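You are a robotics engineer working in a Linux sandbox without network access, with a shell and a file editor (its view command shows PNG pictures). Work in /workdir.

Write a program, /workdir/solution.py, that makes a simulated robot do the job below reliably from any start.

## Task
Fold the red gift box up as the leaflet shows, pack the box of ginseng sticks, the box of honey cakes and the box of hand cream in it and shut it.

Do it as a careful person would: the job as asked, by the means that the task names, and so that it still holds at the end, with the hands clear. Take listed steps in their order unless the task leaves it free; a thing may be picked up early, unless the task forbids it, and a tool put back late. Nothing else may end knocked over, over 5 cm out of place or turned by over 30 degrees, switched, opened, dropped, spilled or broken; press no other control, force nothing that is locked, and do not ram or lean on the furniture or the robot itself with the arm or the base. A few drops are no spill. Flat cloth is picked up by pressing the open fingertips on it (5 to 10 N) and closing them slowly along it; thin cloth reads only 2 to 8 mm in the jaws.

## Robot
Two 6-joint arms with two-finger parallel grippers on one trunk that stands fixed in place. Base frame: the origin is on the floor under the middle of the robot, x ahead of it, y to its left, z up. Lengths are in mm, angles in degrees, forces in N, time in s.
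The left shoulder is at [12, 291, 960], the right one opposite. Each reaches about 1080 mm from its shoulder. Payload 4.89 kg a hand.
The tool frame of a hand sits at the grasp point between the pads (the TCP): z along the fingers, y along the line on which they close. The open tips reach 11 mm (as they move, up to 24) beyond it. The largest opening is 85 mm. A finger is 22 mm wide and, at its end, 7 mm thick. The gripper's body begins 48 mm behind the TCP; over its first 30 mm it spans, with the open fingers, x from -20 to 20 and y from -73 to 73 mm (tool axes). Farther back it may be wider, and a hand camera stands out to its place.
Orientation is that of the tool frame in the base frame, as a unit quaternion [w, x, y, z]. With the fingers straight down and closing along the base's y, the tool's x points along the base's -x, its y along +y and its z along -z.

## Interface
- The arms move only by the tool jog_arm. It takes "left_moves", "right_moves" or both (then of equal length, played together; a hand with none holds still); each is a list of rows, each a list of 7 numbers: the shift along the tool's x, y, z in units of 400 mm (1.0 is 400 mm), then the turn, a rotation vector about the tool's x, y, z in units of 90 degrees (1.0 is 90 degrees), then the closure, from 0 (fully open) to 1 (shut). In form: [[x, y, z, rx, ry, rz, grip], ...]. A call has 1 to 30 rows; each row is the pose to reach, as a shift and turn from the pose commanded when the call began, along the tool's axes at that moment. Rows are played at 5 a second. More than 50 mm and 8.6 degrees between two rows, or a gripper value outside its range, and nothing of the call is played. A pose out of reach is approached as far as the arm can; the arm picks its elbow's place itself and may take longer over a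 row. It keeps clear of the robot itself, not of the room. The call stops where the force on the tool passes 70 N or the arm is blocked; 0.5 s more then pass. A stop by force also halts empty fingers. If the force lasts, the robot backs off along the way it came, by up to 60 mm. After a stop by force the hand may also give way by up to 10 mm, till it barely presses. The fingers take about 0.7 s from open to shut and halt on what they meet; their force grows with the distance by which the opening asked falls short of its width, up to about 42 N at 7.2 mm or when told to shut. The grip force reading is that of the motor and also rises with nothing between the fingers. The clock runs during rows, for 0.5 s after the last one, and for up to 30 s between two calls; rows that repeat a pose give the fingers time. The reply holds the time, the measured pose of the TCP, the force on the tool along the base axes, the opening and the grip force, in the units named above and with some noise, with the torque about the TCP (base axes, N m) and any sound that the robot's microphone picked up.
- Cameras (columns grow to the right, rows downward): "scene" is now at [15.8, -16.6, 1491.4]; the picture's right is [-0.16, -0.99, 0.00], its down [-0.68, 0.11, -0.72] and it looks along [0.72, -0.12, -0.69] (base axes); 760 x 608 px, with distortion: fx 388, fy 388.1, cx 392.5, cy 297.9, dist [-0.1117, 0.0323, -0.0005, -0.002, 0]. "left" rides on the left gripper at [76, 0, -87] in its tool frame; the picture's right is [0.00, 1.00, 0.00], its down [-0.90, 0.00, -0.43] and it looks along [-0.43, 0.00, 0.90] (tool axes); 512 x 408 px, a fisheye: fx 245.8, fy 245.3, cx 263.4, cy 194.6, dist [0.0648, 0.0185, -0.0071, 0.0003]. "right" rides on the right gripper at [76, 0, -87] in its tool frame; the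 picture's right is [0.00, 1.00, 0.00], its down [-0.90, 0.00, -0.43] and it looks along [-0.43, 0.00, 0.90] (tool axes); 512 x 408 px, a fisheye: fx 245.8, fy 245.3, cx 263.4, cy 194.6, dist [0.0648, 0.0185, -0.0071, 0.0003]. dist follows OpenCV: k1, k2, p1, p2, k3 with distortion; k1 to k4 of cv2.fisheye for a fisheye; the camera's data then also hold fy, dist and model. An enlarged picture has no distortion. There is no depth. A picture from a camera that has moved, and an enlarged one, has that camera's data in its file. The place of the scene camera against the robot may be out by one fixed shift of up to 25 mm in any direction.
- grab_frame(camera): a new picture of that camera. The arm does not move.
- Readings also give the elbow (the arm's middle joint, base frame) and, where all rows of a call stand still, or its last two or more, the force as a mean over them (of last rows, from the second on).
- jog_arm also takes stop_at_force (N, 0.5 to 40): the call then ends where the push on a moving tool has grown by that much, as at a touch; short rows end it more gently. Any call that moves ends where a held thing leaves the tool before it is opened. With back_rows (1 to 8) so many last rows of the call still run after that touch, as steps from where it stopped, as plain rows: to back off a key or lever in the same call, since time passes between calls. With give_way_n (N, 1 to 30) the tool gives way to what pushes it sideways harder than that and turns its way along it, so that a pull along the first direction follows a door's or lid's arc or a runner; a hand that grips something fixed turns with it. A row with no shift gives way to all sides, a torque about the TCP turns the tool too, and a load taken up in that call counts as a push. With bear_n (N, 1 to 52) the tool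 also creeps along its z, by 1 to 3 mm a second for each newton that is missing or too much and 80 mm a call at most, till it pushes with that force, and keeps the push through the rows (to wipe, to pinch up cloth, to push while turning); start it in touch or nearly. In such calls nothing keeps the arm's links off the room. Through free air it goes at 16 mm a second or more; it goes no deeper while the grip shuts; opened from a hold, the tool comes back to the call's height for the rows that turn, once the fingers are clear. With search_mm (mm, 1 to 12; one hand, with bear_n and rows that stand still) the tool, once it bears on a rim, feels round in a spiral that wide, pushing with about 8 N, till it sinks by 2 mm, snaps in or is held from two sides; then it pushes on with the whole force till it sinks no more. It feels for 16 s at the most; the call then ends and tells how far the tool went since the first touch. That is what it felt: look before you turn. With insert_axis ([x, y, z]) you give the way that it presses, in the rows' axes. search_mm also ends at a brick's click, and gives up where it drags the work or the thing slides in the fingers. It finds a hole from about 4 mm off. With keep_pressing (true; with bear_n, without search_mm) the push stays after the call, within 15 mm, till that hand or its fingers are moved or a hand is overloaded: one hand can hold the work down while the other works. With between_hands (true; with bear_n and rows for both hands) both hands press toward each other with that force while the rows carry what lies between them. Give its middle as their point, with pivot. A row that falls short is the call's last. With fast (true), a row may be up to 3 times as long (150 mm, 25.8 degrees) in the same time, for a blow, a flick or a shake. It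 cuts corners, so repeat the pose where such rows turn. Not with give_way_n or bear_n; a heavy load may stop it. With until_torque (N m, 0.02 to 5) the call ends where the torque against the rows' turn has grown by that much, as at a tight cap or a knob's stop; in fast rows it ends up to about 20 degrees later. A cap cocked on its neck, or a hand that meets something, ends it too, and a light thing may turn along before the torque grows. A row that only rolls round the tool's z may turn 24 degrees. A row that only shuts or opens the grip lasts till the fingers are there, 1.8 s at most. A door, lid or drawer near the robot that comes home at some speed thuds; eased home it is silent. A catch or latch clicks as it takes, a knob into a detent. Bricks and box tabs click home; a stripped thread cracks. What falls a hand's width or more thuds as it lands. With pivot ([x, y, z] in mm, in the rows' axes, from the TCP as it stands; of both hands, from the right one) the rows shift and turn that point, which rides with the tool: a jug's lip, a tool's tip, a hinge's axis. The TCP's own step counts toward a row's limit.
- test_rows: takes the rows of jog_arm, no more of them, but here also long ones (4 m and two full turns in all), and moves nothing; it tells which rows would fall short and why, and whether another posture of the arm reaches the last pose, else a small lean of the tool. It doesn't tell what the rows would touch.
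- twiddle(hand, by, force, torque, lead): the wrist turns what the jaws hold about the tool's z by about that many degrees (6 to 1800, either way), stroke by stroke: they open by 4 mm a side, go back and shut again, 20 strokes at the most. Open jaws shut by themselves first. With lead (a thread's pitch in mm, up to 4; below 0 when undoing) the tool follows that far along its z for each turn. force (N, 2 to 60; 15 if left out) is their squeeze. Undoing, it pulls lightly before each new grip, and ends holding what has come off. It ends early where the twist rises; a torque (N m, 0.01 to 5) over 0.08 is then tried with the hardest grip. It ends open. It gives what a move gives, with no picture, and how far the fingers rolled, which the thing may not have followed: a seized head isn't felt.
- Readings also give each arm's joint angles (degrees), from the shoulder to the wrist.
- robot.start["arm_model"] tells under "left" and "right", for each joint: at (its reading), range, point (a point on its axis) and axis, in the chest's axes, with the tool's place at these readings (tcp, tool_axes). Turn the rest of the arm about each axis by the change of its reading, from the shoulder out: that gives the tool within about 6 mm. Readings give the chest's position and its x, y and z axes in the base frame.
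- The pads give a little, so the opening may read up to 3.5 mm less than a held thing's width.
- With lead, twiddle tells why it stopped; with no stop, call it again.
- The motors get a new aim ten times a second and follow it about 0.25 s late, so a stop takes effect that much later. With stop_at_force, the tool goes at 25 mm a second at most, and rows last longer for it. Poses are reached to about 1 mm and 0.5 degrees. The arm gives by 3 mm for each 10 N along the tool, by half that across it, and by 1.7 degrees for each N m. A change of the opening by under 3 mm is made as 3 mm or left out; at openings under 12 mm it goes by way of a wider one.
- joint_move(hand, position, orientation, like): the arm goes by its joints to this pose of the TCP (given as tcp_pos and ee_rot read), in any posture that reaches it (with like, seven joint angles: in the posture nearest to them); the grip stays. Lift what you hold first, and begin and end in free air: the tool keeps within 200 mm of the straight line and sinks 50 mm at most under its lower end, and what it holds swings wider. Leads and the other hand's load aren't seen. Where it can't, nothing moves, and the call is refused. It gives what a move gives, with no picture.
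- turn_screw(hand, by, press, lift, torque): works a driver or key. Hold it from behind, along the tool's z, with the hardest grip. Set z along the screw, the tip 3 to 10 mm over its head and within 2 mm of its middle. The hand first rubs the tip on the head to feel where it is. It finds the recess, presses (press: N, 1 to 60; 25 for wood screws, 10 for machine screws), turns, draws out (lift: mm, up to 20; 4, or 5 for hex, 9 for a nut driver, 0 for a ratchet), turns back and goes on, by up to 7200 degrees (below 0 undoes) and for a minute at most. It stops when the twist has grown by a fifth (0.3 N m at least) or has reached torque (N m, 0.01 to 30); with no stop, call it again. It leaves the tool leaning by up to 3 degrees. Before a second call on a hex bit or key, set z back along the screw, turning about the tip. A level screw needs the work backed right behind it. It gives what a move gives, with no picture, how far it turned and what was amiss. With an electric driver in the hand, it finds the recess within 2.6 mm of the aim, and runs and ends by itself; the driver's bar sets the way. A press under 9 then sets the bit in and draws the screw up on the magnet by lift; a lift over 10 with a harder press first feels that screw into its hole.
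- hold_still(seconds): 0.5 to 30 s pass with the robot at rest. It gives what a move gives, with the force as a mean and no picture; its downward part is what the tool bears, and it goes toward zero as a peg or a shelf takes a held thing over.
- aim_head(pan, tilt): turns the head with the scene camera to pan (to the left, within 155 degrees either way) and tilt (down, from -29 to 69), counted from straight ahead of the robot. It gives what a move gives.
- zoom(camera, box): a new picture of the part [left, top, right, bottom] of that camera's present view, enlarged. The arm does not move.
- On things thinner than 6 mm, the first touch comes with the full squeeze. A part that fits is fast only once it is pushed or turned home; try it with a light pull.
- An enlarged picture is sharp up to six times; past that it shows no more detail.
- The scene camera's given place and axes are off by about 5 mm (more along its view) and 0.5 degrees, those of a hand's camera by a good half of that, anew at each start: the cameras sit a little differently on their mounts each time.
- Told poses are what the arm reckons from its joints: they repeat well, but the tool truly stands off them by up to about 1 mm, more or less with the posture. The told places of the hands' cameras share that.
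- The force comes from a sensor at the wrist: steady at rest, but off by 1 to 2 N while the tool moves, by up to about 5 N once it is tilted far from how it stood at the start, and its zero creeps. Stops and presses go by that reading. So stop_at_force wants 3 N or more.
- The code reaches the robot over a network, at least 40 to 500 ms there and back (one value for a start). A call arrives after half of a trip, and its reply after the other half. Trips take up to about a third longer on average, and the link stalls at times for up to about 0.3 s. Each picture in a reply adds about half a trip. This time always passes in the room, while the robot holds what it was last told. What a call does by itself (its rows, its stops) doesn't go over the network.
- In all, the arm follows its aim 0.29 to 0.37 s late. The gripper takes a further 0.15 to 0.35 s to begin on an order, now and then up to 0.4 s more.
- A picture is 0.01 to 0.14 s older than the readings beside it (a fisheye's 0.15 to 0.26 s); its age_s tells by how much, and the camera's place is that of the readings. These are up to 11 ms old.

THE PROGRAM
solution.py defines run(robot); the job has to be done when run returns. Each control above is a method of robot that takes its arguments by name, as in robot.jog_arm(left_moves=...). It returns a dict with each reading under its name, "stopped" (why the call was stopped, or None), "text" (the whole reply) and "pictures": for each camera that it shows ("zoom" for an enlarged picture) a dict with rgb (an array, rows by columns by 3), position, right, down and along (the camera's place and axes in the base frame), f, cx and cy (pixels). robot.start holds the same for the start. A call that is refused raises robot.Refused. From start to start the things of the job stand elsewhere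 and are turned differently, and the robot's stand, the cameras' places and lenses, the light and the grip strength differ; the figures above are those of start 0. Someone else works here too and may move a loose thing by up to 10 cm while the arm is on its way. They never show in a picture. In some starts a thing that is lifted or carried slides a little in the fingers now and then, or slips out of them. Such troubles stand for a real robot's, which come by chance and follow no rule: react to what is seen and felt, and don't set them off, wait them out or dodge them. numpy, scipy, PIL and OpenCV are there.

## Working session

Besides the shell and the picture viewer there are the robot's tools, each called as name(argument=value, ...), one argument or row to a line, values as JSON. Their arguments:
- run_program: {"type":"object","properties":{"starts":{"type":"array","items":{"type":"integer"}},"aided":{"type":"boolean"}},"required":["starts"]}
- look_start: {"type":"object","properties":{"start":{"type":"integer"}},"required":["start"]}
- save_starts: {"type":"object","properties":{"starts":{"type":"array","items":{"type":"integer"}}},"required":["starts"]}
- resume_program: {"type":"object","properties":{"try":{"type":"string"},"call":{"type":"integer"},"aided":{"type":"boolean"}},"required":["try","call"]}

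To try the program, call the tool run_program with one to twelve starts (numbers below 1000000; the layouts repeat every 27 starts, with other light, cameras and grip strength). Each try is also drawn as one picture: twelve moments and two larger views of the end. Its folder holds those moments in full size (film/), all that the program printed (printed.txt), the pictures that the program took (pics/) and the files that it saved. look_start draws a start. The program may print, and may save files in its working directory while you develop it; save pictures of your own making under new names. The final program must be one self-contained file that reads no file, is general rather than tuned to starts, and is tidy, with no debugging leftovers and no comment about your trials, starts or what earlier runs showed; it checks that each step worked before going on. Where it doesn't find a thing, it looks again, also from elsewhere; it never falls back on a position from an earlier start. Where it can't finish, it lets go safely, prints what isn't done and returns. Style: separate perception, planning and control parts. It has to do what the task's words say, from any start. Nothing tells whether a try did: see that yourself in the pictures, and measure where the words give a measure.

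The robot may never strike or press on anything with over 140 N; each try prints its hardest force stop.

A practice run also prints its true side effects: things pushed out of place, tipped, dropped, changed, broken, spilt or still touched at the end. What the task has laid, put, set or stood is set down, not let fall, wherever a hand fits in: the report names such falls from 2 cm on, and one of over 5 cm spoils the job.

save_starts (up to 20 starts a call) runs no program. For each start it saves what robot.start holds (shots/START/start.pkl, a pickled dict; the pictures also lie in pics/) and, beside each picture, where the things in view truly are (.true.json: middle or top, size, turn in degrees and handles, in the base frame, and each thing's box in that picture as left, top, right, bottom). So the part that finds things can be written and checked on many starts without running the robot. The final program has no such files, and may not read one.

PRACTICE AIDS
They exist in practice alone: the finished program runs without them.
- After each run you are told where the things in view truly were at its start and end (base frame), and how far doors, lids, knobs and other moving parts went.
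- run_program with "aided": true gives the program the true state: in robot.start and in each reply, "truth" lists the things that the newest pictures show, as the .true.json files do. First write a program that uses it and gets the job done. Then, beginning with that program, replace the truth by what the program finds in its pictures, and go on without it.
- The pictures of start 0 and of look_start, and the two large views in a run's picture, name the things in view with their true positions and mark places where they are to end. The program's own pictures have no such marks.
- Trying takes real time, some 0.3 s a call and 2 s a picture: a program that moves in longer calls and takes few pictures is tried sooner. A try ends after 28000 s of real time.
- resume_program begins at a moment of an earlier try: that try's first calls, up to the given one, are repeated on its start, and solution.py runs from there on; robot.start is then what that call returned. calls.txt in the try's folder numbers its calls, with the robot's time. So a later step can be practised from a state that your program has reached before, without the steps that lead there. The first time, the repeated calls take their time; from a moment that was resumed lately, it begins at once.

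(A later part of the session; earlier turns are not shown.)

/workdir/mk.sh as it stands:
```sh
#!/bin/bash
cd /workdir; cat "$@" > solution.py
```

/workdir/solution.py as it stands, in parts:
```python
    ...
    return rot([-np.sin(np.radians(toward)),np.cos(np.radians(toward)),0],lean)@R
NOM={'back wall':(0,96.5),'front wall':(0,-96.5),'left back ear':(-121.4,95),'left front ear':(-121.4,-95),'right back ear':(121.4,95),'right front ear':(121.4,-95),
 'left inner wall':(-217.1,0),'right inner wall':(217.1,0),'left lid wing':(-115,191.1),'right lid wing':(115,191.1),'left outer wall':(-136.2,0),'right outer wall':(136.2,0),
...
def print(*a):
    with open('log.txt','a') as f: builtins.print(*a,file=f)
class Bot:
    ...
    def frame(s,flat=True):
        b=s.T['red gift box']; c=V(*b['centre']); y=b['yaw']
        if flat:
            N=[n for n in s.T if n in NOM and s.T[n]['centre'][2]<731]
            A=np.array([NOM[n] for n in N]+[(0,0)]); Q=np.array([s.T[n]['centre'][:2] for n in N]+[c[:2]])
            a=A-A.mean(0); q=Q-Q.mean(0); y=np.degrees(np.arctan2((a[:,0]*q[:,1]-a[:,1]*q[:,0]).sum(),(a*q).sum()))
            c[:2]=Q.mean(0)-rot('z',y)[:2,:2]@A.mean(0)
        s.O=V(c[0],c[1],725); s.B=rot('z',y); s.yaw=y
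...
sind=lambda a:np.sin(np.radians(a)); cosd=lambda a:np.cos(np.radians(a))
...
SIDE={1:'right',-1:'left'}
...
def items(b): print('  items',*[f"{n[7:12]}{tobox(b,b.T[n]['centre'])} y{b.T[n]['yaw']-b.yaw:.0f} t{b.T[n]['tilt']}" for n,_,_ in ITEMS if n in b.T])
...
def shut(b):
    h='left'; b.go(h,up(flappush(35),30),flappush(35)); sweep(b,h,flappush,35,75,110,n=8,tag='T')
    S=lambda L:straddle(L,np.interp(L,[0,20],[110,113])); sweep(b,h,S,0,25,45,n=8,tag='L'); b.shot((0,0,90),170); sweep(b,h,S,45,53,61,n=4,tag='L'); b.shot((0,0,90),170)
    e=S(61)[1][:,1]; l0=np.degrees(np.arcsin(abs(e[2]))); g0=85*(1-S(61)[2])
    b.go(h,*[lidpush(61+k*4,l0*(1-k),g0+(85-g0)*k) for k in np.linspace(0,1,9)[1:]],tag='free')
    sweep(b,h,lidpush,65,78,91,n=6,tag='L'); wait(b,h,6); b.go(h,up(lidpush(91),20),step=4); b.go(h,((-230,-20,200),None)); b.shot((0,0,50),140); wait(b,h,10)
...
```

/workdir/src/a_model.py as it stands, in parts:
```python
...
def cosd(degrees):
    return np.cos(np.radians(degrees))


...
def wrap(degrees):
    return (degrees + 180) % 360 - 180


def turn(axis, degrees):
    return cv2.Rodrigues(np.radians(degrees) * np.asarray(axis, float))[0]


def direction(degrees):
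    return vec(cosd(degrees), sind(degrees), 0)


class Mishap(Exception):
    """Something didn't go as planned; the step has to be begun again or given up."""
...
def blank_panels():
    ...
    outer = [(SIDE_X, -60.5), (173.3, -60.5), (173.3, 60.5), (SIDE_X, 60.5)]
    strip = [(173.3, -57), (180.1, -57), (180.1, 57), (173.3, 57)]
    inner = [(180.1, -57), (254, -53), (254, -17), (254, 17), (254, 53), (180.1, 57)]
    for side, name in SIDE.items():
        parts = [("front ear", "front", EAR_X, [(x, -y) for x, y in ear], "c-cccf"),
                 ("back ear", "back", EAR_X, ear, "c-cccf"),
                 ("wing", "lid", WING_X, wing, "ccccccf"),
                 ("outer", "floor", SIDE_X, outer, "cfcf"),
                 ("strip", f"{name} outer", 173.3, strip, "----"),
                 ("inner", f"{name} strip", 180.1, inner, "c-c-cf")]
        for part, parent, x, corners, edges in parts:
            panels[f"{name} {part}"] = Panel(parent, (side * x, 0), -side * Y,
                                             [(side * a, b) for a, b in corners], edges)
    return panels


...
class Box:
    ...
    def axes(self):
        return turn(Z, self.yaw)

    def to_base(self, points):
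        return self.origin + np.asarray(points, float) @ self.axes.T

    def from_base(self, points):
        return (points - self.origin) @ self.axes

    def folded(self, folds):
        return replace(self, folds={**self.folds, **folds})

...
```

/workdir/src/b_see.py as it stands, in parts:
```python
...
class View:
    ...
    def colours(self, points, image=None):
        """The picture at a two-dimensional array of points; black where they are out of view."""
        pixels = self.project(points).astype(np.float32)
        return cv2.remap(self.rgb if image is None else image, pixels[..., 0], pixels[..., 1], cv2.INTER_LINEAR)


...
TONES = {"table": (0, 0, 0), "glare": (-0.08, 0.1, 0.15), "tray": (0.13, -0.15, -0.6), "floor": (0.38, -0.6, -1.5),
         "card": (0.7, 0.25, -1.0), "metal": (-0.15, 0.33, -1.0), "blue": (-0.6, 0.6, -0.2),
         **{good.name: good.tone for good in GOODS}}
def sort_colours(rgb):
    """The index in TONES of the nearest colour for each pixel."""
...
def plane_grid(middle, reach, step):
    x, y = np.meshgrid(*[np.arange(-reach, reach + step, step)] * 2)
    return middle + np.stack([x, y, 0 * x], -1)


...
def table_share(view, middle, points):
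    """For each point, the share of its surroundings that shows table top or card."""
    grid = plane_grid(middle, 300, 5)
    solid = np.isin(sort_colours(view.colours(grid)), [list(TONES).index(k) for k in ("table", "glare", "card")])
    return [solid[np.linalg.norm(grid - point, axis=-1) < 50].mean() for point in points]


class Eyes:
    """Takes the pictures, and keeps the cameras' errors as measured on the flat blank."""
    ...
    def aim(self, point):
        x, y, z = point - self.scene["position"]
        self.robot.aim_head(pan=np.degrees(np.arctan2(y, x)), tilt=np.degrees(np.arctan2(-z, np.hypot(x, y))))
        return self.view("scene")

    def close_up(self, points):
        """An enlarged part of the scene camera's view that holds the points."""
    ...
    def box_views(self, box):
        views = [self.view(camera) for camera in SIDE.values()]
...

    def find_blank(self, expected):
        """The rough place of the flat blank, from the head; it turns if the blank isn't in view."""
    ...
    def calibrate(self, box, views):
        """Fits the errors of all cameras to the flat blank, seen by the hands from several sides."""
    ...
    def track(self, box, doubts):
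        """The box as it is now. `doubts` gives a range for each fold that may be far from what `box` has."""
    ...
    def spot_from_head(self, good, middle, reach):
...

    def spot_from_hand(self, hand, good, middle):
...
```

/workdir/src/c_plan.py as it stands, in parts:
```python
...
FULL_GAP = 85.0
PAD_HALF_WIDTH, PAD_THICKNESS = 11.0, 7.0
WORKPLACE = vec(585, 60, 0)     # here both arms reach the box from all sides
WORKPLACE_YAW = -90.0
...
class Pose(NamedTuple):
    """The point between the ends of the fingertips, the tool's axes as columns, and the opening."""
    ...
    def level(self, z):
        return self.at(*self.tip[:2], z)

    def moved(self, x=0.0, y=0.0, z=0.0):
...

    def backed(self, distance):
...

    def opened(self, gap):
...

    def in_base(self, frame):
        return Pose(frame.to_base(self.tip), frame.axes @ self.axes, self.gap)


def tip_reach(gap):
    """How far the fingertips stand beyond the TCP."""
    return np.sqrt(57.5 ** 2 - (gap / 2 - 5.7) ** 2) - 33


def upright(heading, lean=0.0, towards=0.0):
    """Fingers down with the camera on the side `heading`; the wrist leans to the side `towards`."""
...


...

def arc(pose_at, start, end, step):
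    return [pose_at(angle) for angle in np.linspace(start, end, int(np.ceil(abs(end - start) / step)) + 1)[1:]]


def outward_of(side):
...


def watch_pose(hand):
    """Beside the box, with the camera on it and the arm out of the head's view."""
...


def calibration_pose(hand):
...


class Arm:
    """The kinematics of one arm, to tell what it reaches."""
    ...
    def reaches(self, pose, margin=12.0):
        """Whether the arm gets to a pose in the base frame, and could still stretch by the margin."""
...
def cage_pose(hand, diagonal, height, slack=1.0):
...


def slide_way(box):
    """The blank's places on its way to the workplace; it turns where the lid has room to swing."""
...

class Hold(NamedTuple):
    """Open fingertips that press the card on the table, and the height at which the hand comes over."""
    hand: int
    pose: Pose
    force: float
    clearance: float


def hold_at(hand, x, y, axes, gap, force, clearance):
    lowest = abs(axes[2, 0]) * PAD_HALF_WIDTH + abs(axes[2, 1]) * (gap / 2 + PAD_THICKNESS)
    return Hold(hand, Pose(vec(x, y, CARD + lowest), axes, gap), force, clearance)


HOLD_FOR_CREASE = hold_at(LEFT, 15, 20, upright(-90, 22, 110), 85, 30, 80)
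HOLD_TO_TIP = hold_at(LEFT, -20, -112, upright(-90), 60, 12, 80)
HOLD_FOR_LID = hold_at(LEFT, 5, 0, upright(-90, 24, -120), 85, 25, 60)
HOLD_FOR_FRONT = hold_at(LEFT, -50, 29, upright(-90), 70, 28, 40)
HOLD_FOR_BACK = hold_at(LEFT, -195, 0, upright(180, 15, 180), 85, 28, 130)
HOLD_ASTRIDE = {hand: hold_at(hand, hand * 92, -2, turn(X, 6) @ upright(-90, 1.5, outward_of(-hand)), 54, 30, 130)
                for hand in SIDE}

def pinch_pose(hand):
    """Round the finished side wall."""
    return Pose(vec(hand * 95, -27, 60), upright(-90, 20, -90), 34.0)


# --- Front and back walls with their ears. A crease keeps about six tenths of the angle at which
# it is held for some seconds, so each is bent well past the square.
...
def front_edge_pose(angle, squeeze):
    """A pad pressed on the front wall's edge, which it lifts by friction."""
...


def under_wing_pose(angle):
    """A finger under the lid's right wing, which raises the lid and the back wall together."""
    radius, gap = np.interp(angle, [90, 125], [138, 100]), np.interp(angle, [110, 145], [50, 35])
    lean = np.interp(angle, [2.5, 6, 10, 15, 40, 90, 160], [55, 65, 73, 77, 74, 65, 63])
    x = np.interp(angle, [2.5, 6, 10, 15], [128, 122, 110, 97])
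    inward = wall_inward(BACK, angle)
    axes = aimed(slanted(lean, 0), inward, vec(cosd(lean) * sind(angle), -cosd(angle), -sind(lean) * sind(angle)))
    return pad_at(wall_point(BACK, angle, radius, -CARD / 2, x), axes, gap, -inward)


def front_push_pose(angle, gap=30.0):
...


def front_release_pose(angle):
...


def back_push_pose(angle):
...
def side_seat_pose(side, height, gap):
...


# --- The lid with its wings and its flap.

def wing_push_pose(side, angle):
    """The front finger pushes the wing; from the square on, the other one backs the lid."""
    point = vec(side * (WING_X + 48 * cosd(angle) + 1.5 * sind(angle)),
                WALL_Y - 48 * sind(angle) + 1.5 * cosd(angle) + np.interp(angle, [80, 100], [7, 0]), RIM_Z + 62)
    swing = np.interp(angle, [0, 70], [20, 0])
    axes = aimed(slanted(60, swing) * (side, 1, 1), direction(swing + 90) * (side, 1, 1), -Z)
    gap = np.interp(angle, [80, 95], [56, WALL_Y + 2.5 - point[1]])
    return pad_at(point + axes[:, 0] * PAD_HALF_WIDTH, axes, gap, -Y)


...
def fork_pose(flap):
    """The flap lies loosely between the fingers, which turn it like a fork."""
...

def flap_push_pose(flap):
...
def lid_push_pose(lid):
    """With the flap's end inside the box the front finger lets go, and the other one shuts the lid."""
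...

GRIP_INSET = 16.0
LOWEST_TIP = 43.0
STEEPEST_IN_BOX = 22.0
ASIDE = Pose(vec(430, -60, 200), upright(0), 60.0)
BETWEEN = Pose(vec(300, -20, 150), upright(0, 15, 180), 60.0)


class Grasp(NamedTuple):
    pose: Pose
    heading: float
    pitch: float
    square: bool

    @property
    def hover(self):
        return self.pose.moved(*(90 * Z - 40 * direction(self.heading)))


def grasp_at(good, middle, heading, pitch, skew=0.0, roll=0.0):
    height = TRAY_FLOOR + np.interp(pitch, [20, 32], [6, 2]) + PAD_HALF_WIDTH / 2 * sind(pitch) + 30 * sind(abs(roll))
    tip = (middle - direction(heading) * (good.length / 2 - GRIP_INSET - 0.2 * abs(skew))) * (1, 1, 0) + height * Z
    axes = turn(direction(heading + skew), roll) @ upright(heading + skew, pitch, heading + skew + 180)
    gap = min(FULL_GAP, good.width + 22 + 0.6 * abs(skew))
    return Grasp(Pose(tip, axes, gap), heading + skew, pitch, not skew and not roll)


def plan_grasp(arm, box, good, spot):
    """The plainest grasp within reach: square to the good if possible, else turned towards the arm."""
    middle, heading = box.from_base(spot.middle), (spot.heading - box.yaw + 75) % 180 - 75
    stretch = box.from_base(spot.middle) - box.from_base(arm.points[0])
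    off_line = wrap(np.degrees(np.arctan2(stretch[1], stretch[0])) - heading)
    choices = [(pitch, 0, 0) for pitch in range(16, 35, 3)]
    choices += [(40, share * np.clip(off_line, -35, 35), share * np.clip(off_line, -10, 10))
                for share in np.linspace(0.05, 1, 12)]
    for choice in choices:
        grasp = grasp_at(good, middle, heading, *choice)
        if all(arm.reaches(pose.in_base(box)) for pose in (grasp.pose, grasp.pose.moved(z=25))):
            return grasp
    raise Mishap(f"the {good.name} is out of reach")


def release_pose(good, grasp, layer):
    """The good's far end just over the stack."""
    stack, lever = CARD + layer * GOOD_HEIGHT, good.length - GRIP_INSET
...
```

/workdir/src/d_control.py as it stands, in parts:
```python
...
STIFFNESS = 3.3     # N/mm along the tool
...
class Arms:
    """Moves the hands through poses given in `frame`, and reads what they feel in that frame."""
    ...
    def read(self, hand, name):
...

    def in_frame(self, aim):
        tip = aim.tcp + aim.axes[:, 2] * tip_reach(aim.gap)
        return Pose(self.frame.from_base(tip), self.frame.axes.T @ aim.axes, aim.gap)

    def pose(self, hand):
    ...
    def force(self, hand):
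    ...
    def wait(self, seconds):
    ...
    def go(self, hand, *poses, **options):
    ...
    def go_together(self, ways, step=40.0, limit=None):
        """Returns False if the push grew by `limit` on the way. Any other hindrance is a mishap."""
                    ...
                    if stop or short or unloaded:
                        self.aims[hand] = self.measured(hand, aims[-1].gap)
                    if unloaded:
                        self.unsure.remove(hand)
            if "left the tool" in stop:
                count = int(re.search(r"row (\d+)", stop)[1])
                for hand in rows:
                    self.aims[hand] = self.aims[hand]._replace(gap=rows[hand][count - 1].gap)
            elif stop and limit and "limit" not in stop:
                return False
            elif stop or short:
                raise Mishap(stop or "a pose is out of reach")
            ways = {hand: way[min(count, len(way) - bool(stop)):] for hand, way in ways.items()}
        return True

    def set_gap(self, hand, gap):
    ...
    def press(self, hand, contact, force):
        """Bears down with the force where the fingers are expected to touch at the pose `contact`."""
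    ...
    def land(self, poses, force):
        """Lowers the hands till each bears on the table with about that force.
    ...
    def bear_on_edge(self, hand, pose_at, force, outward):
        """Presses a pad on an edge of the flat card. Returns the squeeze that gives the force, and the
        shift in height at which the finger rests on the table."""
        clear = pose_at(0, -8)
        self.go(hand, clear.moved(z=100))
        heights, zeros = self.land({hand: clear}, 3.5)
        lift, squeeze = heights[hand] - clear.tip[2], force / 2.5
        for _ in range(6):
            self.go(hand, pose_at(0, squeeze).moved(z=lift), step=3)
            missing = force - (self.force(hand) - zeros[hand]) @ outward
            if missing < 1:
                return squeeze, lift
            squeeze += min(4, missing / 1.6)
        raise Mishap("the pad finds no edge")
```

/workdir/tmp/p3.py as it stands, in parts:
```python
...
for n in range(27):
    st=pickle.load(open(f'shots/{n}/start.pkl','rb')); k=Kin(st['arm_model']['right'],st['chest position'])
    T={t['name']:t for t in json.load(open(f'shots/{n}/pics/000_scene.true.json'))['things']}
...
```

```bash
cd /workdir && python3 - <<'E'
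s=open('src/c_plan.py').read()
s=s.replace('''        return Pose(frame.to_base(self.tip), frame.axes @ self.axes, self.gap)
''','''        return Pose(frame.to_base(self.tip), frame.axes @ self.axes, self.gap)

    def in_frame(self, frame):
        return Pose(frame.from_base(self.tip), frame.axes.T @ self.axes, self.gap)
''')
s=s.replace('''def arc(pose_at''','''def standing_at(point, axes, gap):
    """The lowest corner of the fingertips is level with the point."""
    drop = PAD_HALF_WIDTH * abs(axes[2, 0]) + (gap / 2 + PAD_THICKNESS) * abs(axes[2, 1])
    return Pose(point + drop * Z, axes, gap)


def arc(pose_at''')
s=s.replace('''class Hold(NamedTuple):
    """Open fingertips that press the card on the table, and the height at which the hand comes over."""
    hand: int
    pose: Pose
    force: float
    clearance: float


def hold_at(hand, x, y, axes, gap, force, clearance):
    lowest = abs(axes[2, 0]) * PAD_HALF_WIDTH + abs(axes[2, 1]) * (gap / 2 + PAD_THICKNESS)
    return Hold(hand, Pose(vec(x, y, CARD + lowest), axes, gap), force, clearance)
''','''class Hold(NamedTuple):
    """Open fingertips that press the card on the table, and the height at which the hand comes over."""
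    hand: int
    pose: Pose
    force: float
    clearance: float


class Pinch(NamedTuple):
    """Fingers round a finished side wall."""
    hand: int
    pose: Pose


def hold_at(hand, x, y, axes, gap, force, clearance):
    return Hold(hand, standing_at(vec(x, y, CARD), axes, gap), force, clearance)
''')
s=s.replace('''

def pinch_pose(hand):
    """Round the finished side wall."""
    return Pose(vec(hand * 95, -27, 60), upright(-90, 20, -90), 34.0)
''','''PINCH = {hand: Pinch(hand, Pose(vec(hand * 95, -27, 60), upright(-90, 20, -90), 34.0)) for hand in SIDE}
''')
a=s.index('ASIDE = Pose'); 
s=s[:a]+'''ASIDE = Pose(vec(430, -60, 200), upright(0), 60.0)


class Grasp(NamedTuple):
    """The good's middle and heading; the hand's pitch, and its skew and roll against the good."""
    good: Good
    middle: np.ndarray
    heading: float
    pitch: float
    skew: float = 0.0
    roll: float = 0.0

    @property
    def lever(self):
        return self.good.length - GRIP_INSET - 0.2 * abs(self.skew)

    def pose(self, closure=0.0):
        """A skew hand swings the good round its far end as it shuts."""
        line, width = self.heading + self.skew, self.good.width
        far_end = self.middle * (1, 1, 0) + direction(self.heading) * self.good.length / 2
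        point = far_end - self.lever * direction(self.heading + closure * self.skew) + (TRAY_FLOOR + 2) * Z
        gap = np.interp(closure, [0, 1], [min(FULL_GAP, width + 22 + 0.6 * abs(self.skew)), width - SQUEEZE])
        return standing_at(point, turn(direction(line), self.roll) @ upright(line, self.pitch, line + 180), gap)

    def hover(self):
        return self.pose().moved(*(90 * Z - 40 * direction(self.heading + self.skew)))


def square_grasp(box, good, spot, pitch):
    return Grasp(good, box.from_base(spot.middle), (spot.heading - box.yaw + 75) % 180 - 75, pitch)


def plan_grasp(arm, box, good, spot):
    """The plainest grasp within reach: square to the good if possible, else turned towards the arm."""
    grasps = [square_grasp(box, good, spot, pitch) for pitch in range(16, 35, 3)]
    stretch = grasps[0].middle - box.from_base(arm.points[0])
    off_line = wrap(np.degrees(np.arctan2(stretch[1], stretch[0])) - grasps[0].heading)
    grasps += [grasps[0]._replace(pitch=40, skew=share * np.clip(off_line, -35, 35), roll=share * np.clip(off_line, -10, 10))
               for share in np.linspace(0.05, 1, 12)]
    for grasp in grasps:
        if all(arm.reaches(grasp.pose().moved(z=z).in_base(box)) for z in (0, 25)):
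            return grasp
    raise Mishap(f"the {good.name} is out of reach")


def release_pose(grasp, layer):
    """The good's far end just over the stack."""
    held, stack = grasp.pose(1), CARD + layer * GOOD_HEIGHT
    over = held.tip[2] - TRAY_FLOOR
    dip = max(np.degrees(np.arcsin(max(0, LOWEST_TIP - stack - over - 4) / grasp.lever)), grasp.pitch - STEEPEST_IN_BOX)
    tip = vec(grasp.good.length / 2 - grasp.lever, -4, stack + 3.3 + over * cosd(dip) + grasp.lever * sind(dip))
    return Pose(tip, turn(X, 5) @ upright(0, grasp.pitch - dip, 180), held.gap)


def carry_way(grasp, release):
    """Low over the table, round the lid's right wing and over the side wall."""
    def pose(x, y, z, heading, roll=0):
        return Pose(vec(x, y, z), turn(X, roll) @ upright(heading, grasp.pitch, heading + 180), release.gap)

    return [pose(290, 140, 45, 40), pose(245, 30, 60, 35), pose(190, -10, 115, 10, 5),
            pose(release.tip[0] + 30, -10, 115, 0, 5), release.moved(0, -7, 80)]
'''
s=s.replace("GRIP_INSET = 16.0\n","GRIP_INSET = 16.0\nSQUEEZE = 8.0\n")
open('src/c_plan.py','w').write(s)

s=open('src/d_control.py').read()
s=s.replace('''    def in_frame(self, aim):
        tip = aim.tcp + aim.axes[:, 2] * tip_reach(aim.gap)
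        return Pose(self.frame.from_base(tip), self.frame.axes.T @ aim.axes, aim.gap)
''','''    def in_frame(self, aim):
        return Pose(aim.tcp + aim.axes[:, 2] * tip_reach(aim.gap), aim.axes, aim.gap).in_frame(self.frame)
''')
s=s.replace('''elif stop and limit and "limit" not in stop:''','''elif "as much as was asked" in stop:''')
s=s.replace('''        """Presses a pad on an edge of the flat card. Returns the squeeze that gives the force, and the
        shift in height at which the finger rests on the table."""''','''        """Presses a pad on an edge of the flat card. Returns the squeeze that gives the force."""''').replace("return squeeze, lift","return squeeze")
open('src/d_control.py','w').write(s)
E
cat > src/e_job.py <<'E'


# ======================================================================================
# The job
# ======================================================================================

TRIES = 4


class Job:
    def __init__(self, robot):
        self.home = Box(WORKPLACE + ROUGH_TABLE_HEIGHT * Z, WORKPLACE_YAW)
        self.eyes, self.arms = Eyes(robot), Arms(robot, self.home)
        self.models = {hand: Arm(robot.start["arm_model"][name], robot.start["chest position"])
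                       for hand, name in SIDE.items()}
        self.held = None        # the hold that keeps the box still
        self.vacated = None     # where the last good was taken from
        self.failures = 0       # of the present step

    @property
    def box(self):
        return self.arms.frame

    @box.setter
    def box(self, box):
        self.arms.frame = box

    def steps(self):
        steps = [("slide the blank to the workplace", self.place_blank), ("crease the front wall", self.crease_front),
                 ("raise the lid end", self.raise_back), ("fold up the front wall", self.fold_front),
                 ("fold up the back wall", self.fold_back)]
        steps += [(f"turn in the {SIDE[side]} {WALL[wall]} ear", partial(self.fold_ear, side, wall))
                  for side in (RIGHT, LEFT) for wall in WALL]
        steps += [("set the front and back walls upright", self.square_walls)]
        for side, name in SIDE.items():
            steps += [(f"raise the {name} outer wall", partial(self.lift_side, side)),
                      (f"lock the {name} inner wall", partial(self.tuck_side, side))]
        steps += [(f"pack the {good.name}", partial(self.pack, good)) for good in GOODS]
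        steps += [(f"turn in the {SIDE[side]} wing", partial(self.fold_wing, side)) for side in (RIGHT, LEFT)]
        return steps + [("crease the flap", self.crease_flap), ("shut the lid", self.shut_lid)]

    def attempt(self, name, step):
        for self.failures in range(TRIES):
            try:
                step()
                return True
            except Mishap as mishap:
                print(f"Could not {name}: {mishap}")
                self.stand_clear()
        return False

    # --- Looking, holding and letting go.

    def look(self):
        self.box = self.eyes.track(self.box, {})

    def confirm(self, name, usual, least, low=0.0):
        """Measures the fold that has just been made."""
        self.box = self.eyes.track(self.box.folded({name: usual}), {name: (low, usual + 20)})
        if self.box.folds[name] < least:
            raise Mishap(f"the {name} panel is folded by only {self.box.folds[name]:.0f} degrees")

    def at_home(self, pose):
        return pose.in_base(self.home).in_frame(self.box)

    def is_home(self):
        return np.linalg.norm((self.box.origin - self.home.origin)[:2]) < 18 and abs(self.box.yaw - self.home.yaw) < 5

    def watch(self, hand, *way):
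        self.arms.go(hand, *way, self.at_home(watch_pose(hand)))

    def hold(self, hold):
        """Changes to this hold. Returns whether the box may have shifted."""
        if self.held is hold:
            return False
        if self.held and self.held.hand == hold.hand:
            self.lift_off(hold.clearance)
            self.arms.go(hold.hand, hold.pose.level(hold.clearance))
        else:
            self.let_go()
            self.come_over(hold.hand, hold.pose.level(130))
        self.held = hold
        self.arms.press(hold.hand, hold.pose, hold.force)
        return True

    def pinch(self, pinch):
        if self.held is pinch:
            return
        self.let_go()
        hand, pose = pinch
        self.arms.go(hand, pose.moved(hand * 60, -50, 90))
        self.come_over(hand, pose.backed(58))
        self.held = pinch
        if not self.arms.go(hand, pose.backed(23), pose, limit=8):
            raise Mishap("a finger has met the side wall")
        self.arms.set_gap(hand, 0)
        self.arms.go(hand, pose.opened(0).moved(z=-3), step=2)
        if not 5 < self.arms.gap(hand) < 15:
            raise Mishap("the side wall isn't between the fingers")
        self.look()

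    def come_over(self, hand, pose):
        """Brings the hand to a pose over the box, and makes sure that the box is still there."""
        for _ in range(3):
            self.arms.go(hand, pose)
            self.look()
            if np.linalg.norm(self.arms.pose(hand).tip - pose.tip) < 1.5:
                return
        self.arms.go(hand, pose)

    def lift_off(self, height):
        hand, pose = self.held.hand, self.arms.pose(self.held.hand)
        self.held = None
        self.arms.go(hand, pose.moved(z=14), step=5)
        self.arms.go(hand, pose.level(height))

    def let_go(self):
        held = self.held
        if isinstance(held, Pinch):
            self.held = None
            self.arms.set_gap(held.hand, held.pose.gap)
            self.arms.go(held.hand, held.pose.backed(58), held.pose.moved(held.hand * 140, -50, 90), step=25)
        elif held:
            self.lift_off(130)
        if held:
            self.watch(held.hand)

    def stand_clear(self):
        """Takes both hands away from the work, whatever state they are in."""
        def withdraw(hand):
            pose, home = self.arms.pose(hand), self.at_home(watch_pose(hand))
            if np.linalg.norm(pose.tip - home.tip) > 20:
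                pose = pose.backed(50)
                self.arms.go(hand, pose, pose.level(max(pose.tip[2], 150)), step=15)
                self.watch(hand)

        free = [hand for hand in SIDE if not self.held or hand != self.held.hand]
        for action in [partial(withdraw, hand) for hand in free] + [self.let_go]:
            for _ in range(2):
                try:
                    action()
                    break
                except Mishap as mishap:
                    print(f"While taking the hands away: {mishap}")

    # --- The flat blank.

    def place_blank(self):
        self.box, view = self.eyes.find_blank(self.home.origin + 100 * X)
        self.slide(self.choose_diagonal(view))
        self.eyes.aim(self.box.to_base(vec(0, 60, 0)))
        self.arms.go_together({hand: [calibration_pose(hand)] for hand in SIDE})
        self.look()
        views = self.eyes.box_views(self.box)[:2]
        if not self.is_home():
            raise Mishap("the blank has not come along")
        self.arms.go_together({hand: [self.at_home(watch_pose(hand))] for hand in SIDE})
        flat = Box(self.box.origin * (1, 1, 0) + self.home.origin * Z, self.box.yaw)
        self.box = self.eyes.calibrate(flat, views + self.eyes.box_views(flat)[:2])

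    def choose_diagonal(self, view):
        """The pair of corners that both arms reach and that has most table round it."""
        def merit(diagonal):
            poses = {hand: cage_pose(hand, diagonal, 60, 12).in_base(self.box) for hand in SIDE}
            return (all(self.models[hand].reaches(pose) for hand, pose in poses.items()),
                    min(table_share(view, self.box.origin, [pose.tip - 60 * Z for pose in poses.values()])))

        return sorted((FRONT, BACK), key=merit, reverse=True)[self.failures // 2]

    def slide(self, diagonal):
        arms = self.arms

        def cage(height, slack):
            return {hand: [cage_pose(hand, diagonal, height, slack)] for hand in SIDE}

        for height in (150, 45, 45, 45):
            arms.go_together(cage(height, 12))
            before = self.box
            self.look()
            if height < 100 and np.linalg.norm(self.box.origin - before.origin) < 6:
                break
        heights, zeros = arms.land({hand: way[0] for hand, way in cage(0, 12).items()}, 2.5)
        table = self.box.origin[2] + np.mean([arms.tip(hand)[2] for hand in SIDE])
        self.home = replace(self.home, origin=WORKPLACE + table * Z)
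        arms.go_together({hand: [cage_pose(hand, diagonal, heights[hand])] for hand in SIDE}, step=4)
        way = slide_way(self.box)
        for first in range(0, len(way), 10):
            arms.go_together({hand: [cage_pose(hand, diagonal, heights[hand]).in_base(place).in_frame(self.box)
                                     for place in way[first:first + 10]] for hand in SIDE})
            for hand in SIDE:
                heights[hand] += 0.6 * np.clip((arms.force(hand) - zeros[hand])[2] - 2.5, -2.5, 5) / STIFFNESS
        self.box = self.home
        arms.go_together(cage(1, 6))
        arms.go_together(cage(60, 6))

    # --- Front and back walls.

    def crease_front(self):
        if not self.is_home():
            self.place_blank()
        self.hold(HOLD_FOR_CREASE)
        if not self.is_home():
            raise Mishap("the blank has been moved")
        self.look()
        squeeze = self.arms.bear_on_edge(RIGHT, front_edge_pose, 14 + self.failures, -Y)
        edge, off = partial(front_edge_pose, squeeze=squeeze), front_edge_pose(18, -10)
        self.arms.go(RIGHT, *arc(edge, 0, 42, 3), edge(42), edge(42))
        self.watch(RIGHT, *arc(edge, 42, 21, 3), front_edge_pose(18, 0), off, off.moved(z=60), off.moved(x=150, z=110))
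        self.confirm("front", 16, 10)

    def raise_back(self):
        """Pressing the creased front wall flat tips the lid's end up, so that a finger gets under it."""
        lies_flat = self.box.folds["back"] < 12
        if lies_flat and self.failures:
            self.crease_front()
        start = 2.5 if lies_flat else self.box.folds["back"] - 8
        under = under_wing_pose(start)
        self.arms.go(RIGHT, under.moved(x=57 if lies_flat else 90, z=100))
        self.hold(HOLD_TO_TIP if lies_flat else HOLD_FOR_LID)
        self.arms.go(RIGHT, self.arms.pose(RIGHT).moved(z=-100), under.moved(x=4), step=15)
        self.hold(HOLD_FOR_LID)
        self.arms.go(RIGHT, *arc(under_wing_pose, start, max(start, 20), 1.1), *arc(under_wing_pose, 20, 102, 5.2))
        self.arms.wait(5)
        self.watch(RIGHT, *arc(under_wing_pose, 102, 42, 6), under_wing_pose(42).moved(x=90, z=20))
        self.box = self.box.folded({"front": 11})
        self.confirm("back", 47, 36)

    def fold_front(self):
        self.hold(HOLD_FOR_FRONT)
        self.look()
        start = max(8, self.box.folds["front"] - 12)
        under, off = front_push_pose(start), front_release_pose(78)
        before = under.moved(18, -24)
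        self.arms.go(RIGHT, before.moved(x=60, z=120), before.moved(z=20), before, under, step=30)
        self.arms.go(RIGHT, *arc(front_push_pose, start, 96, 5), *arc(front_push_pose, 96, 155, 3.3))
        self.arms.wait(8)
        self.watch(RIGHT, *arc(front_release_pose, 155, 78, 6.5), off.moved(25, -32, 55), off.moved(x=150, z=90))
        self.box = self.box.folded({"left front ear": -21, "right front ear": -21})
        self.confirm("front", 88, 74)

    def fold_back(self):
        self.hold(HOLD_FOR_BACK)
        self.look()
        start = min(self.box.folds["back"] - 10, 65)
        behind = back_push_pose(start)
        self.arms.go(RIGHT, Pose(vec(280, 100, 130), upright(-60, 45, 10), 0.0), behind.moved(x=70, z=25), behind)
        self.arms.go(RIGHT, *arc(back_push_pose, start, 100, 5.4), *arc(back_push_pose, 100, 136, 3))
        self.arms.go(RIGHT, *arc(back_push_pose, 136, 157, 1.8))
        self.arms.wait(8)
        self.watch(RIGHT, *arc(back_push_pose, 157, 78, 3.5), back_push_pose(78).moved(x=90, z=30))
        self.box = self.box.folded({"front": 82, "left back ear": -17, "right back ear": -17})
        self.confirm("back", 88, 74, low=30)

    def fold_ear(self, side, wall):
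        if self.hold(HOLD_FOR_BACK if side == RIGHT else HOLD_ASTRIDE[RIGHT]):
            self.look()
        push = partial(ear_push_pose, side, wall)
        outside, off = push(-10).moved(y=wall * 35), push(76)
        self.arms.go(side, outside.moved(x=side * 70, z=70), outside.moved(x=side * 30, z=20), outside)
        self.arms.go(side, *arc(push, -20, 90, 7.4), *arc(push, 90, 154, 4.3))
        self.arms.wait(6)
        self.watch(side, *arc(push, 154, 76, 6.5), off.moved(x=side * 40, z=20), off.moved(x=side * 90, z=70))
        self.box = self.box.folded({WALL[wall]: 81})
        self.confirm(f"{SIDE[side]} {WALL[wall]} ear", 87, 65, low=-30)

    def square_walls(self):
        """Pushing the ears leaves the walls leaning out, where the ears would be in the side wall's way."""
        if self.hold(HOLD_ASTRIDE[RIGHT]):
            self.look()
        for wall in (BACK, FRONT):
            push = partial(wall_push_pose, LEFT, wall)
            self.arms.go(LEFT, push(68).moved(x=-90, z=30), push(68), *arc(push, 68, 95, 3.4), push(95), push(95))
            self.arms.go(LEFT, *arc(push, 95, 75, 4), push(75).moved(x=-90, z=30))
        self.watch(LEFT)
        self.box = self.box.folded({"back": 89})
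        self.confirm("front", 89, 83, low=70)

    # --- Side walls.

    def lift_side(self, side):
        if self.hold(HOLD_ASTRIDE[-side]):
            self.look()
        squeeze = self.arms.bear_on_edge(side, partial(side_edge_pose, side), 8 + 2 * self.failures, side * X)
        lift = partial(side_lift_pose, side)
        self.arms.go(side, *arc(partial(side_edge_pose, side, squeeze=squeeze), 0, 45, 3))
        self.arms.go(side, lift(20), step=5)
        self.arms.go(side, *arc(lift, 20, 100, 5), lift(100), lift(100))
        self.watch(side, *arc(lift, 100, 36, 8), lift(36).moved(x=side * 45, z=45))
        self.box = self.box.folded({f"{SIDE[side]} inner": 5})
        self.confirm(f"{SIDE[side]} outer", 42, 25)

    def tuck_side(self, side):
        arms, name = self.arms, SIDE[side]
        if self.hold(HOLD_ASTRIDE[-side]):
            self.look()
        clicks = arms.clicks
        if self.box.folds[f"{name} inner"] < 45:
            lift, tuck = partial(side_raise_pose, side), partial(side_tuck_pose, side)
            start = self.box.folds[f"{name} outer"] - 4
            arms.go(side, lift(start).moved(x=side * 50, z=20), lift(start), *arc(lift, start, 97, 5))
            arms.go(side, tuck(60), *arc(tuck, 60, 0, 6))
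            arms.go(side, *arc(tuck, 0, -90, 3))
            self.box = self.box.folded({f"{name} {part}": 90 for part in ("outer", "strip", "inner")})
        else:
            arms.go(side, side_seat_pose(side, 130, 40).moved(y=-10), side_seat_pose(side, 24, 40), limit=15)
        arms.go(side, side_seat_pose(side, 24, 12))
        arms.set_gap(side, 0)
        arms.set_gap(side, 40)
        above = side_seat_pose(side, 120, 40).moved(y=-10)
        arms.go(side, above, *[above.opened(0)] * 3, side_seat_pose(side, 84, 0))
        arms.go(side, side_seat_pose(side, 67, 0), step=1.5)
        self.watch(side, above.opened(0).moved(z=10))
        if arms.clicks == clicks and not self.failures:
            raise Mishap("the tabs have not clicked")
        self.confirm(f"{name} outer", 90, 83, low=30)

    # --- The goods.

    def pack(self, good):
        self.let_go()
        self.arms.go(RIGHT, self.at_home(ASIDE))
        self.look()
        layer = GOODS.index(good)
        if self.failures and self.lies_in_box(good, layer):
            return
        grasp, spot = self.pick_up(good)
        if grasp.skew:
            self.bring_nearer(grasp)
            grasp, spot = self.pick_up(good)
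        self.vacated = spot
        release = release_pose(grasp, layer)
        self.carry(grasp, grasp.pose(1).moved(*(40 * Z - 30 * direction(grasp.heading))), *carry_way(grasp, release))
        self.carry(grasp, release.moved(0, -1.7, 20), step=15)
        self.arms.go(RIGHT, release, step=5, limit=5)
        self.arms.set_gap(RIGHT, good.width + 6)
        self.arms.go(RIGHT, self.arms.pose(RIGHT).backed(100), step=20)
        self.arms.go(RIGHT, self.at_home(ASIDE))
        if not self.lies_in_box(good, layer):
            raise Mishap("it isn't seen in the box")

    def lies_in_box(self, good, layer):
        return self.eyes.sees_in_box(good, self.box, CARD + (layer + 1) * GOOD_HEIGHT)

    def pick_up(self, good):
        """Finds the good from the head, then again from over it, and lifts it a little."""
        arms = self.arms
        spot = self.search_good(good)
        for _ in range(4):
            grasp = plan_grasp(self.models[RIGHT], self.box, good, spot)
            arms.go(RIGHT, grasp.hover())
            expected, spot = spot, self.eyes.spot_from_hand(RIGHT, good, spot.middle)
            if spot is None:
                raise Mishap("it isn't under the hand")
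            if np.linalg.norm(spot.middle - expected.middle) < 12:
                break
        grasp = plan_grasp(self.models[RIGHT], self.box, good, spot)
        arms.go(RIGHT, grasp.pose().moved(z=25))
        if not arms.go(RIGHT, grasp.pose(), step=5, limit=6) and arms.tip(RIGHT)[2] > grasp.pose().tip[2] + 5:
            raise Mishap("a finger has come down on something")
        arms.go(RIGHT, *arc(grasp.pose, 0, 1, 0.12 if grasp.skew else 1), *[grasp.pose(1)] * 3)
        self.carry(grasp, grasp.pose(1).moved(z=15), step=8)
        return grasp, spot

    def search_good(self, good):
        top = self.home.origin + (TRAY_FLOOR + GOOD_HEIGHT) * Z
        for shift in GOODS_SEARCH:
            spot = self.eyes.spot_from_head(good, top + shift, 330)
            if spot:
                return spot
        for shift in GOODS_SEARCH:
            self.arms.go(RIGHT, self.at_home(survey_pose(self.home.from_base(top + shift))))
            spot = self.eyes.spot_from_hand(RIGHT, good, top + shift)
            if spot:
                return spot
        raise Mishap("it is nowhere to be seen")

    def carry(self, grasp, *poses, **options):
        for pose in poses:
            self.arms.go(RIGHT, pose, **options)
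            if abs(self.arms.gap(RIGHT) - grasp.good.width + 1) > 4:
                self.arms.set_gap(RIGHT, grasp.good.width + 10)
                raise Mishap("it isn't in the fingers")

    def bring_nearer(self, grasp):
        """Sets a good that was out of square reach down where the one before it lay."""
        if self.vacated is None:
            raise Mishap("there is no free place within reach")
        target = square_grasp(self.box, grasp.good, self.vacated, grasp.pitch)
        down = target.pose(1).level(grasp.pose(1).tip[2])
        self.carry(grasp, down.moved(z=15), step=15)
        self.arms.go(RIGHT, down, step=3, limit=5)
        self.arms.set_gap(RIGHT, grasp.good.width + 16)
        self.arms.go(RIGHT, self.arms.pose(RIGHT).moved(z=40), self.at_home(ASIDE))

    # --- The lid.

    def fold_wing(self, side):
        if side == RIGHT:
            self.watch(RIGHT)
        self.pinch(PINCH[-side])
        push = partial(wing_push_pose, side)
        turned = Pose(vec(side * 260, -20, 170), upright(outward_of(side), 45, outward_of(side)), 56.0)
        self.arms.go(side, turned, push(-22).moved(x=side * 70, z=30), push(-22))
        self.arms.go(side, *arc(push, -22, 90, 5.6), *arc(push, 90, 163, 3.7))
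        self.arms.wait(6)
        self.watch(side, *arc(push, 163, 84, 5.7), push(84).moved(x=side * 60, z=20))
        self.confirm(f"{SIDE[side]} wing", 96, 85, low=-10)

    def crease_flap(self):
        self.pinch(PINCH[RIGHT])
        start = self.box.folds["flap"] if self.box.folds["flap"] > 10 else 0
        wide = fork_pose(start).opened(36)
        self.arms.go(LEFT, BESIDE_LID, wide.backed(60), wide)
        self.arms.set_gap(LEFT, 7)
        self.arms.go(LEFT, *arc(fork_pose, start, 30, 2.5), *arc(fork_pose, 30, 84, 4.5))
        self.arms.wait(4)
        self.arms.go(LEFT, *arc(fork_pose, 84, 42, 4.2))
        self.arms.set_gap(LEFT, 36)
        self.watch(LEFT, self.arms.pose(LEFT).backed(55), BESIDE_LID)
        self.confirm("flap", 36, 22)

    def shut_lid(self):
        arms = self.arms
        self.let_go()
        if self.box.folds["lid"] < 20:
            arms.go(LEFT, BESIDE_LID)
            self.come_over(LEFT, flap_push_pose(35).moved(z=30))
            arms.go(LEFT, flap_push_pose(35), *arc(flap_push_pose, 35, 110, 4.7))
            arms.go(LEFT, *arc(straddle_pose, 0, 61, 2.5))
            arms.go(LEFT, *arc(lid_push_pose, 61, 65, 0.5))
        else:
            self.come_over(LEFT, lid_push_pose(65).moved(z=50))
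        arms.go(LEFT, *arc(lid_push_pose, 65, 92, 2.2))
        arms.wait(6)
        arms.go(LEFT, lid_push_pose(92).moved(z=20), step=4)
        self.watch(LEFT, lid_push_pose(92).moved(-150, 0, 90))
        arms.wait(3)
        self.box = self.box.folded({"flap": 91, "left wing": 92, "right wing": 92})
        self.confirm("lid", 89, 84)


def run(robot):
    job = Job(robot)
    steps = job.steps()
    for index, (name, step) in enumerate(steps):
        if not job.attempt(name, step):
            print("Not done: " + "; ".join(name for name, _ in steps[index:]))
            return
    print("The gift box is folded, packed and shut.")
E
python3 - <<'E'
s=open('/workdir/src/c_plan.py').read()
s=s.replace('''def wing_push_pose(''','''BESIDE_LID = Pose(vec(-230, -20, 300), upright(180), 36.0)


def wing_push_pose(''').replace('''# --- The lid with its wings and its flap.

BESIDE''','''# --- The lid with its wings and its flap.

BESIDE''')
s=s.replace('''ASIDE = Pose(vec(430, -60, 200), upright(0), 60.0)
''','''ASIDE = Pose(vec(430, -60, 200), upright(0), 60.0)
GOODS_SEARCH = [vec(370, -370, 0), vec(130, -230, 0)]     # from the workplace, in the base frame


def survey_pose(point):
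    """The right hand's camera looks down on the point."""
    return Pose((point - 130 * direction(75)) * (1, 1, 0) + 200 * Z, upright(75, 32, 255), FULL_GAP)
''')
open('/workdir/src/c_plan.py','w').write(s)
s=open('/workdir/src/b_see.py').read()
s+='''
    def sees_in_box(self, good, box, height):
        """Whether the good's colour fills a fair part of its top's area inside the box."""
        view = self.close_up(plane_grid(box.origin + 40 * Z, 150, 150))
        points = plane_grid(height * Z, 200, 2)
        mine = sort_colours(view.colours(box.to_base(points))) == list(TONES).index(good.name)
        inside = (abs(points[..., 0]) < 92) & (abs(points[..., 1]) < WALL_Y)
        return 4 * (mine & inside).sum() > 0.3 * good.length * good.width
'''
open('/workdir/src/b_see.py','w').write(s)
E
./mk.sh src/*.py && python3 -c "import solution" && wc solution.py
```

```text
 1596  8501 72849 solution.py
```

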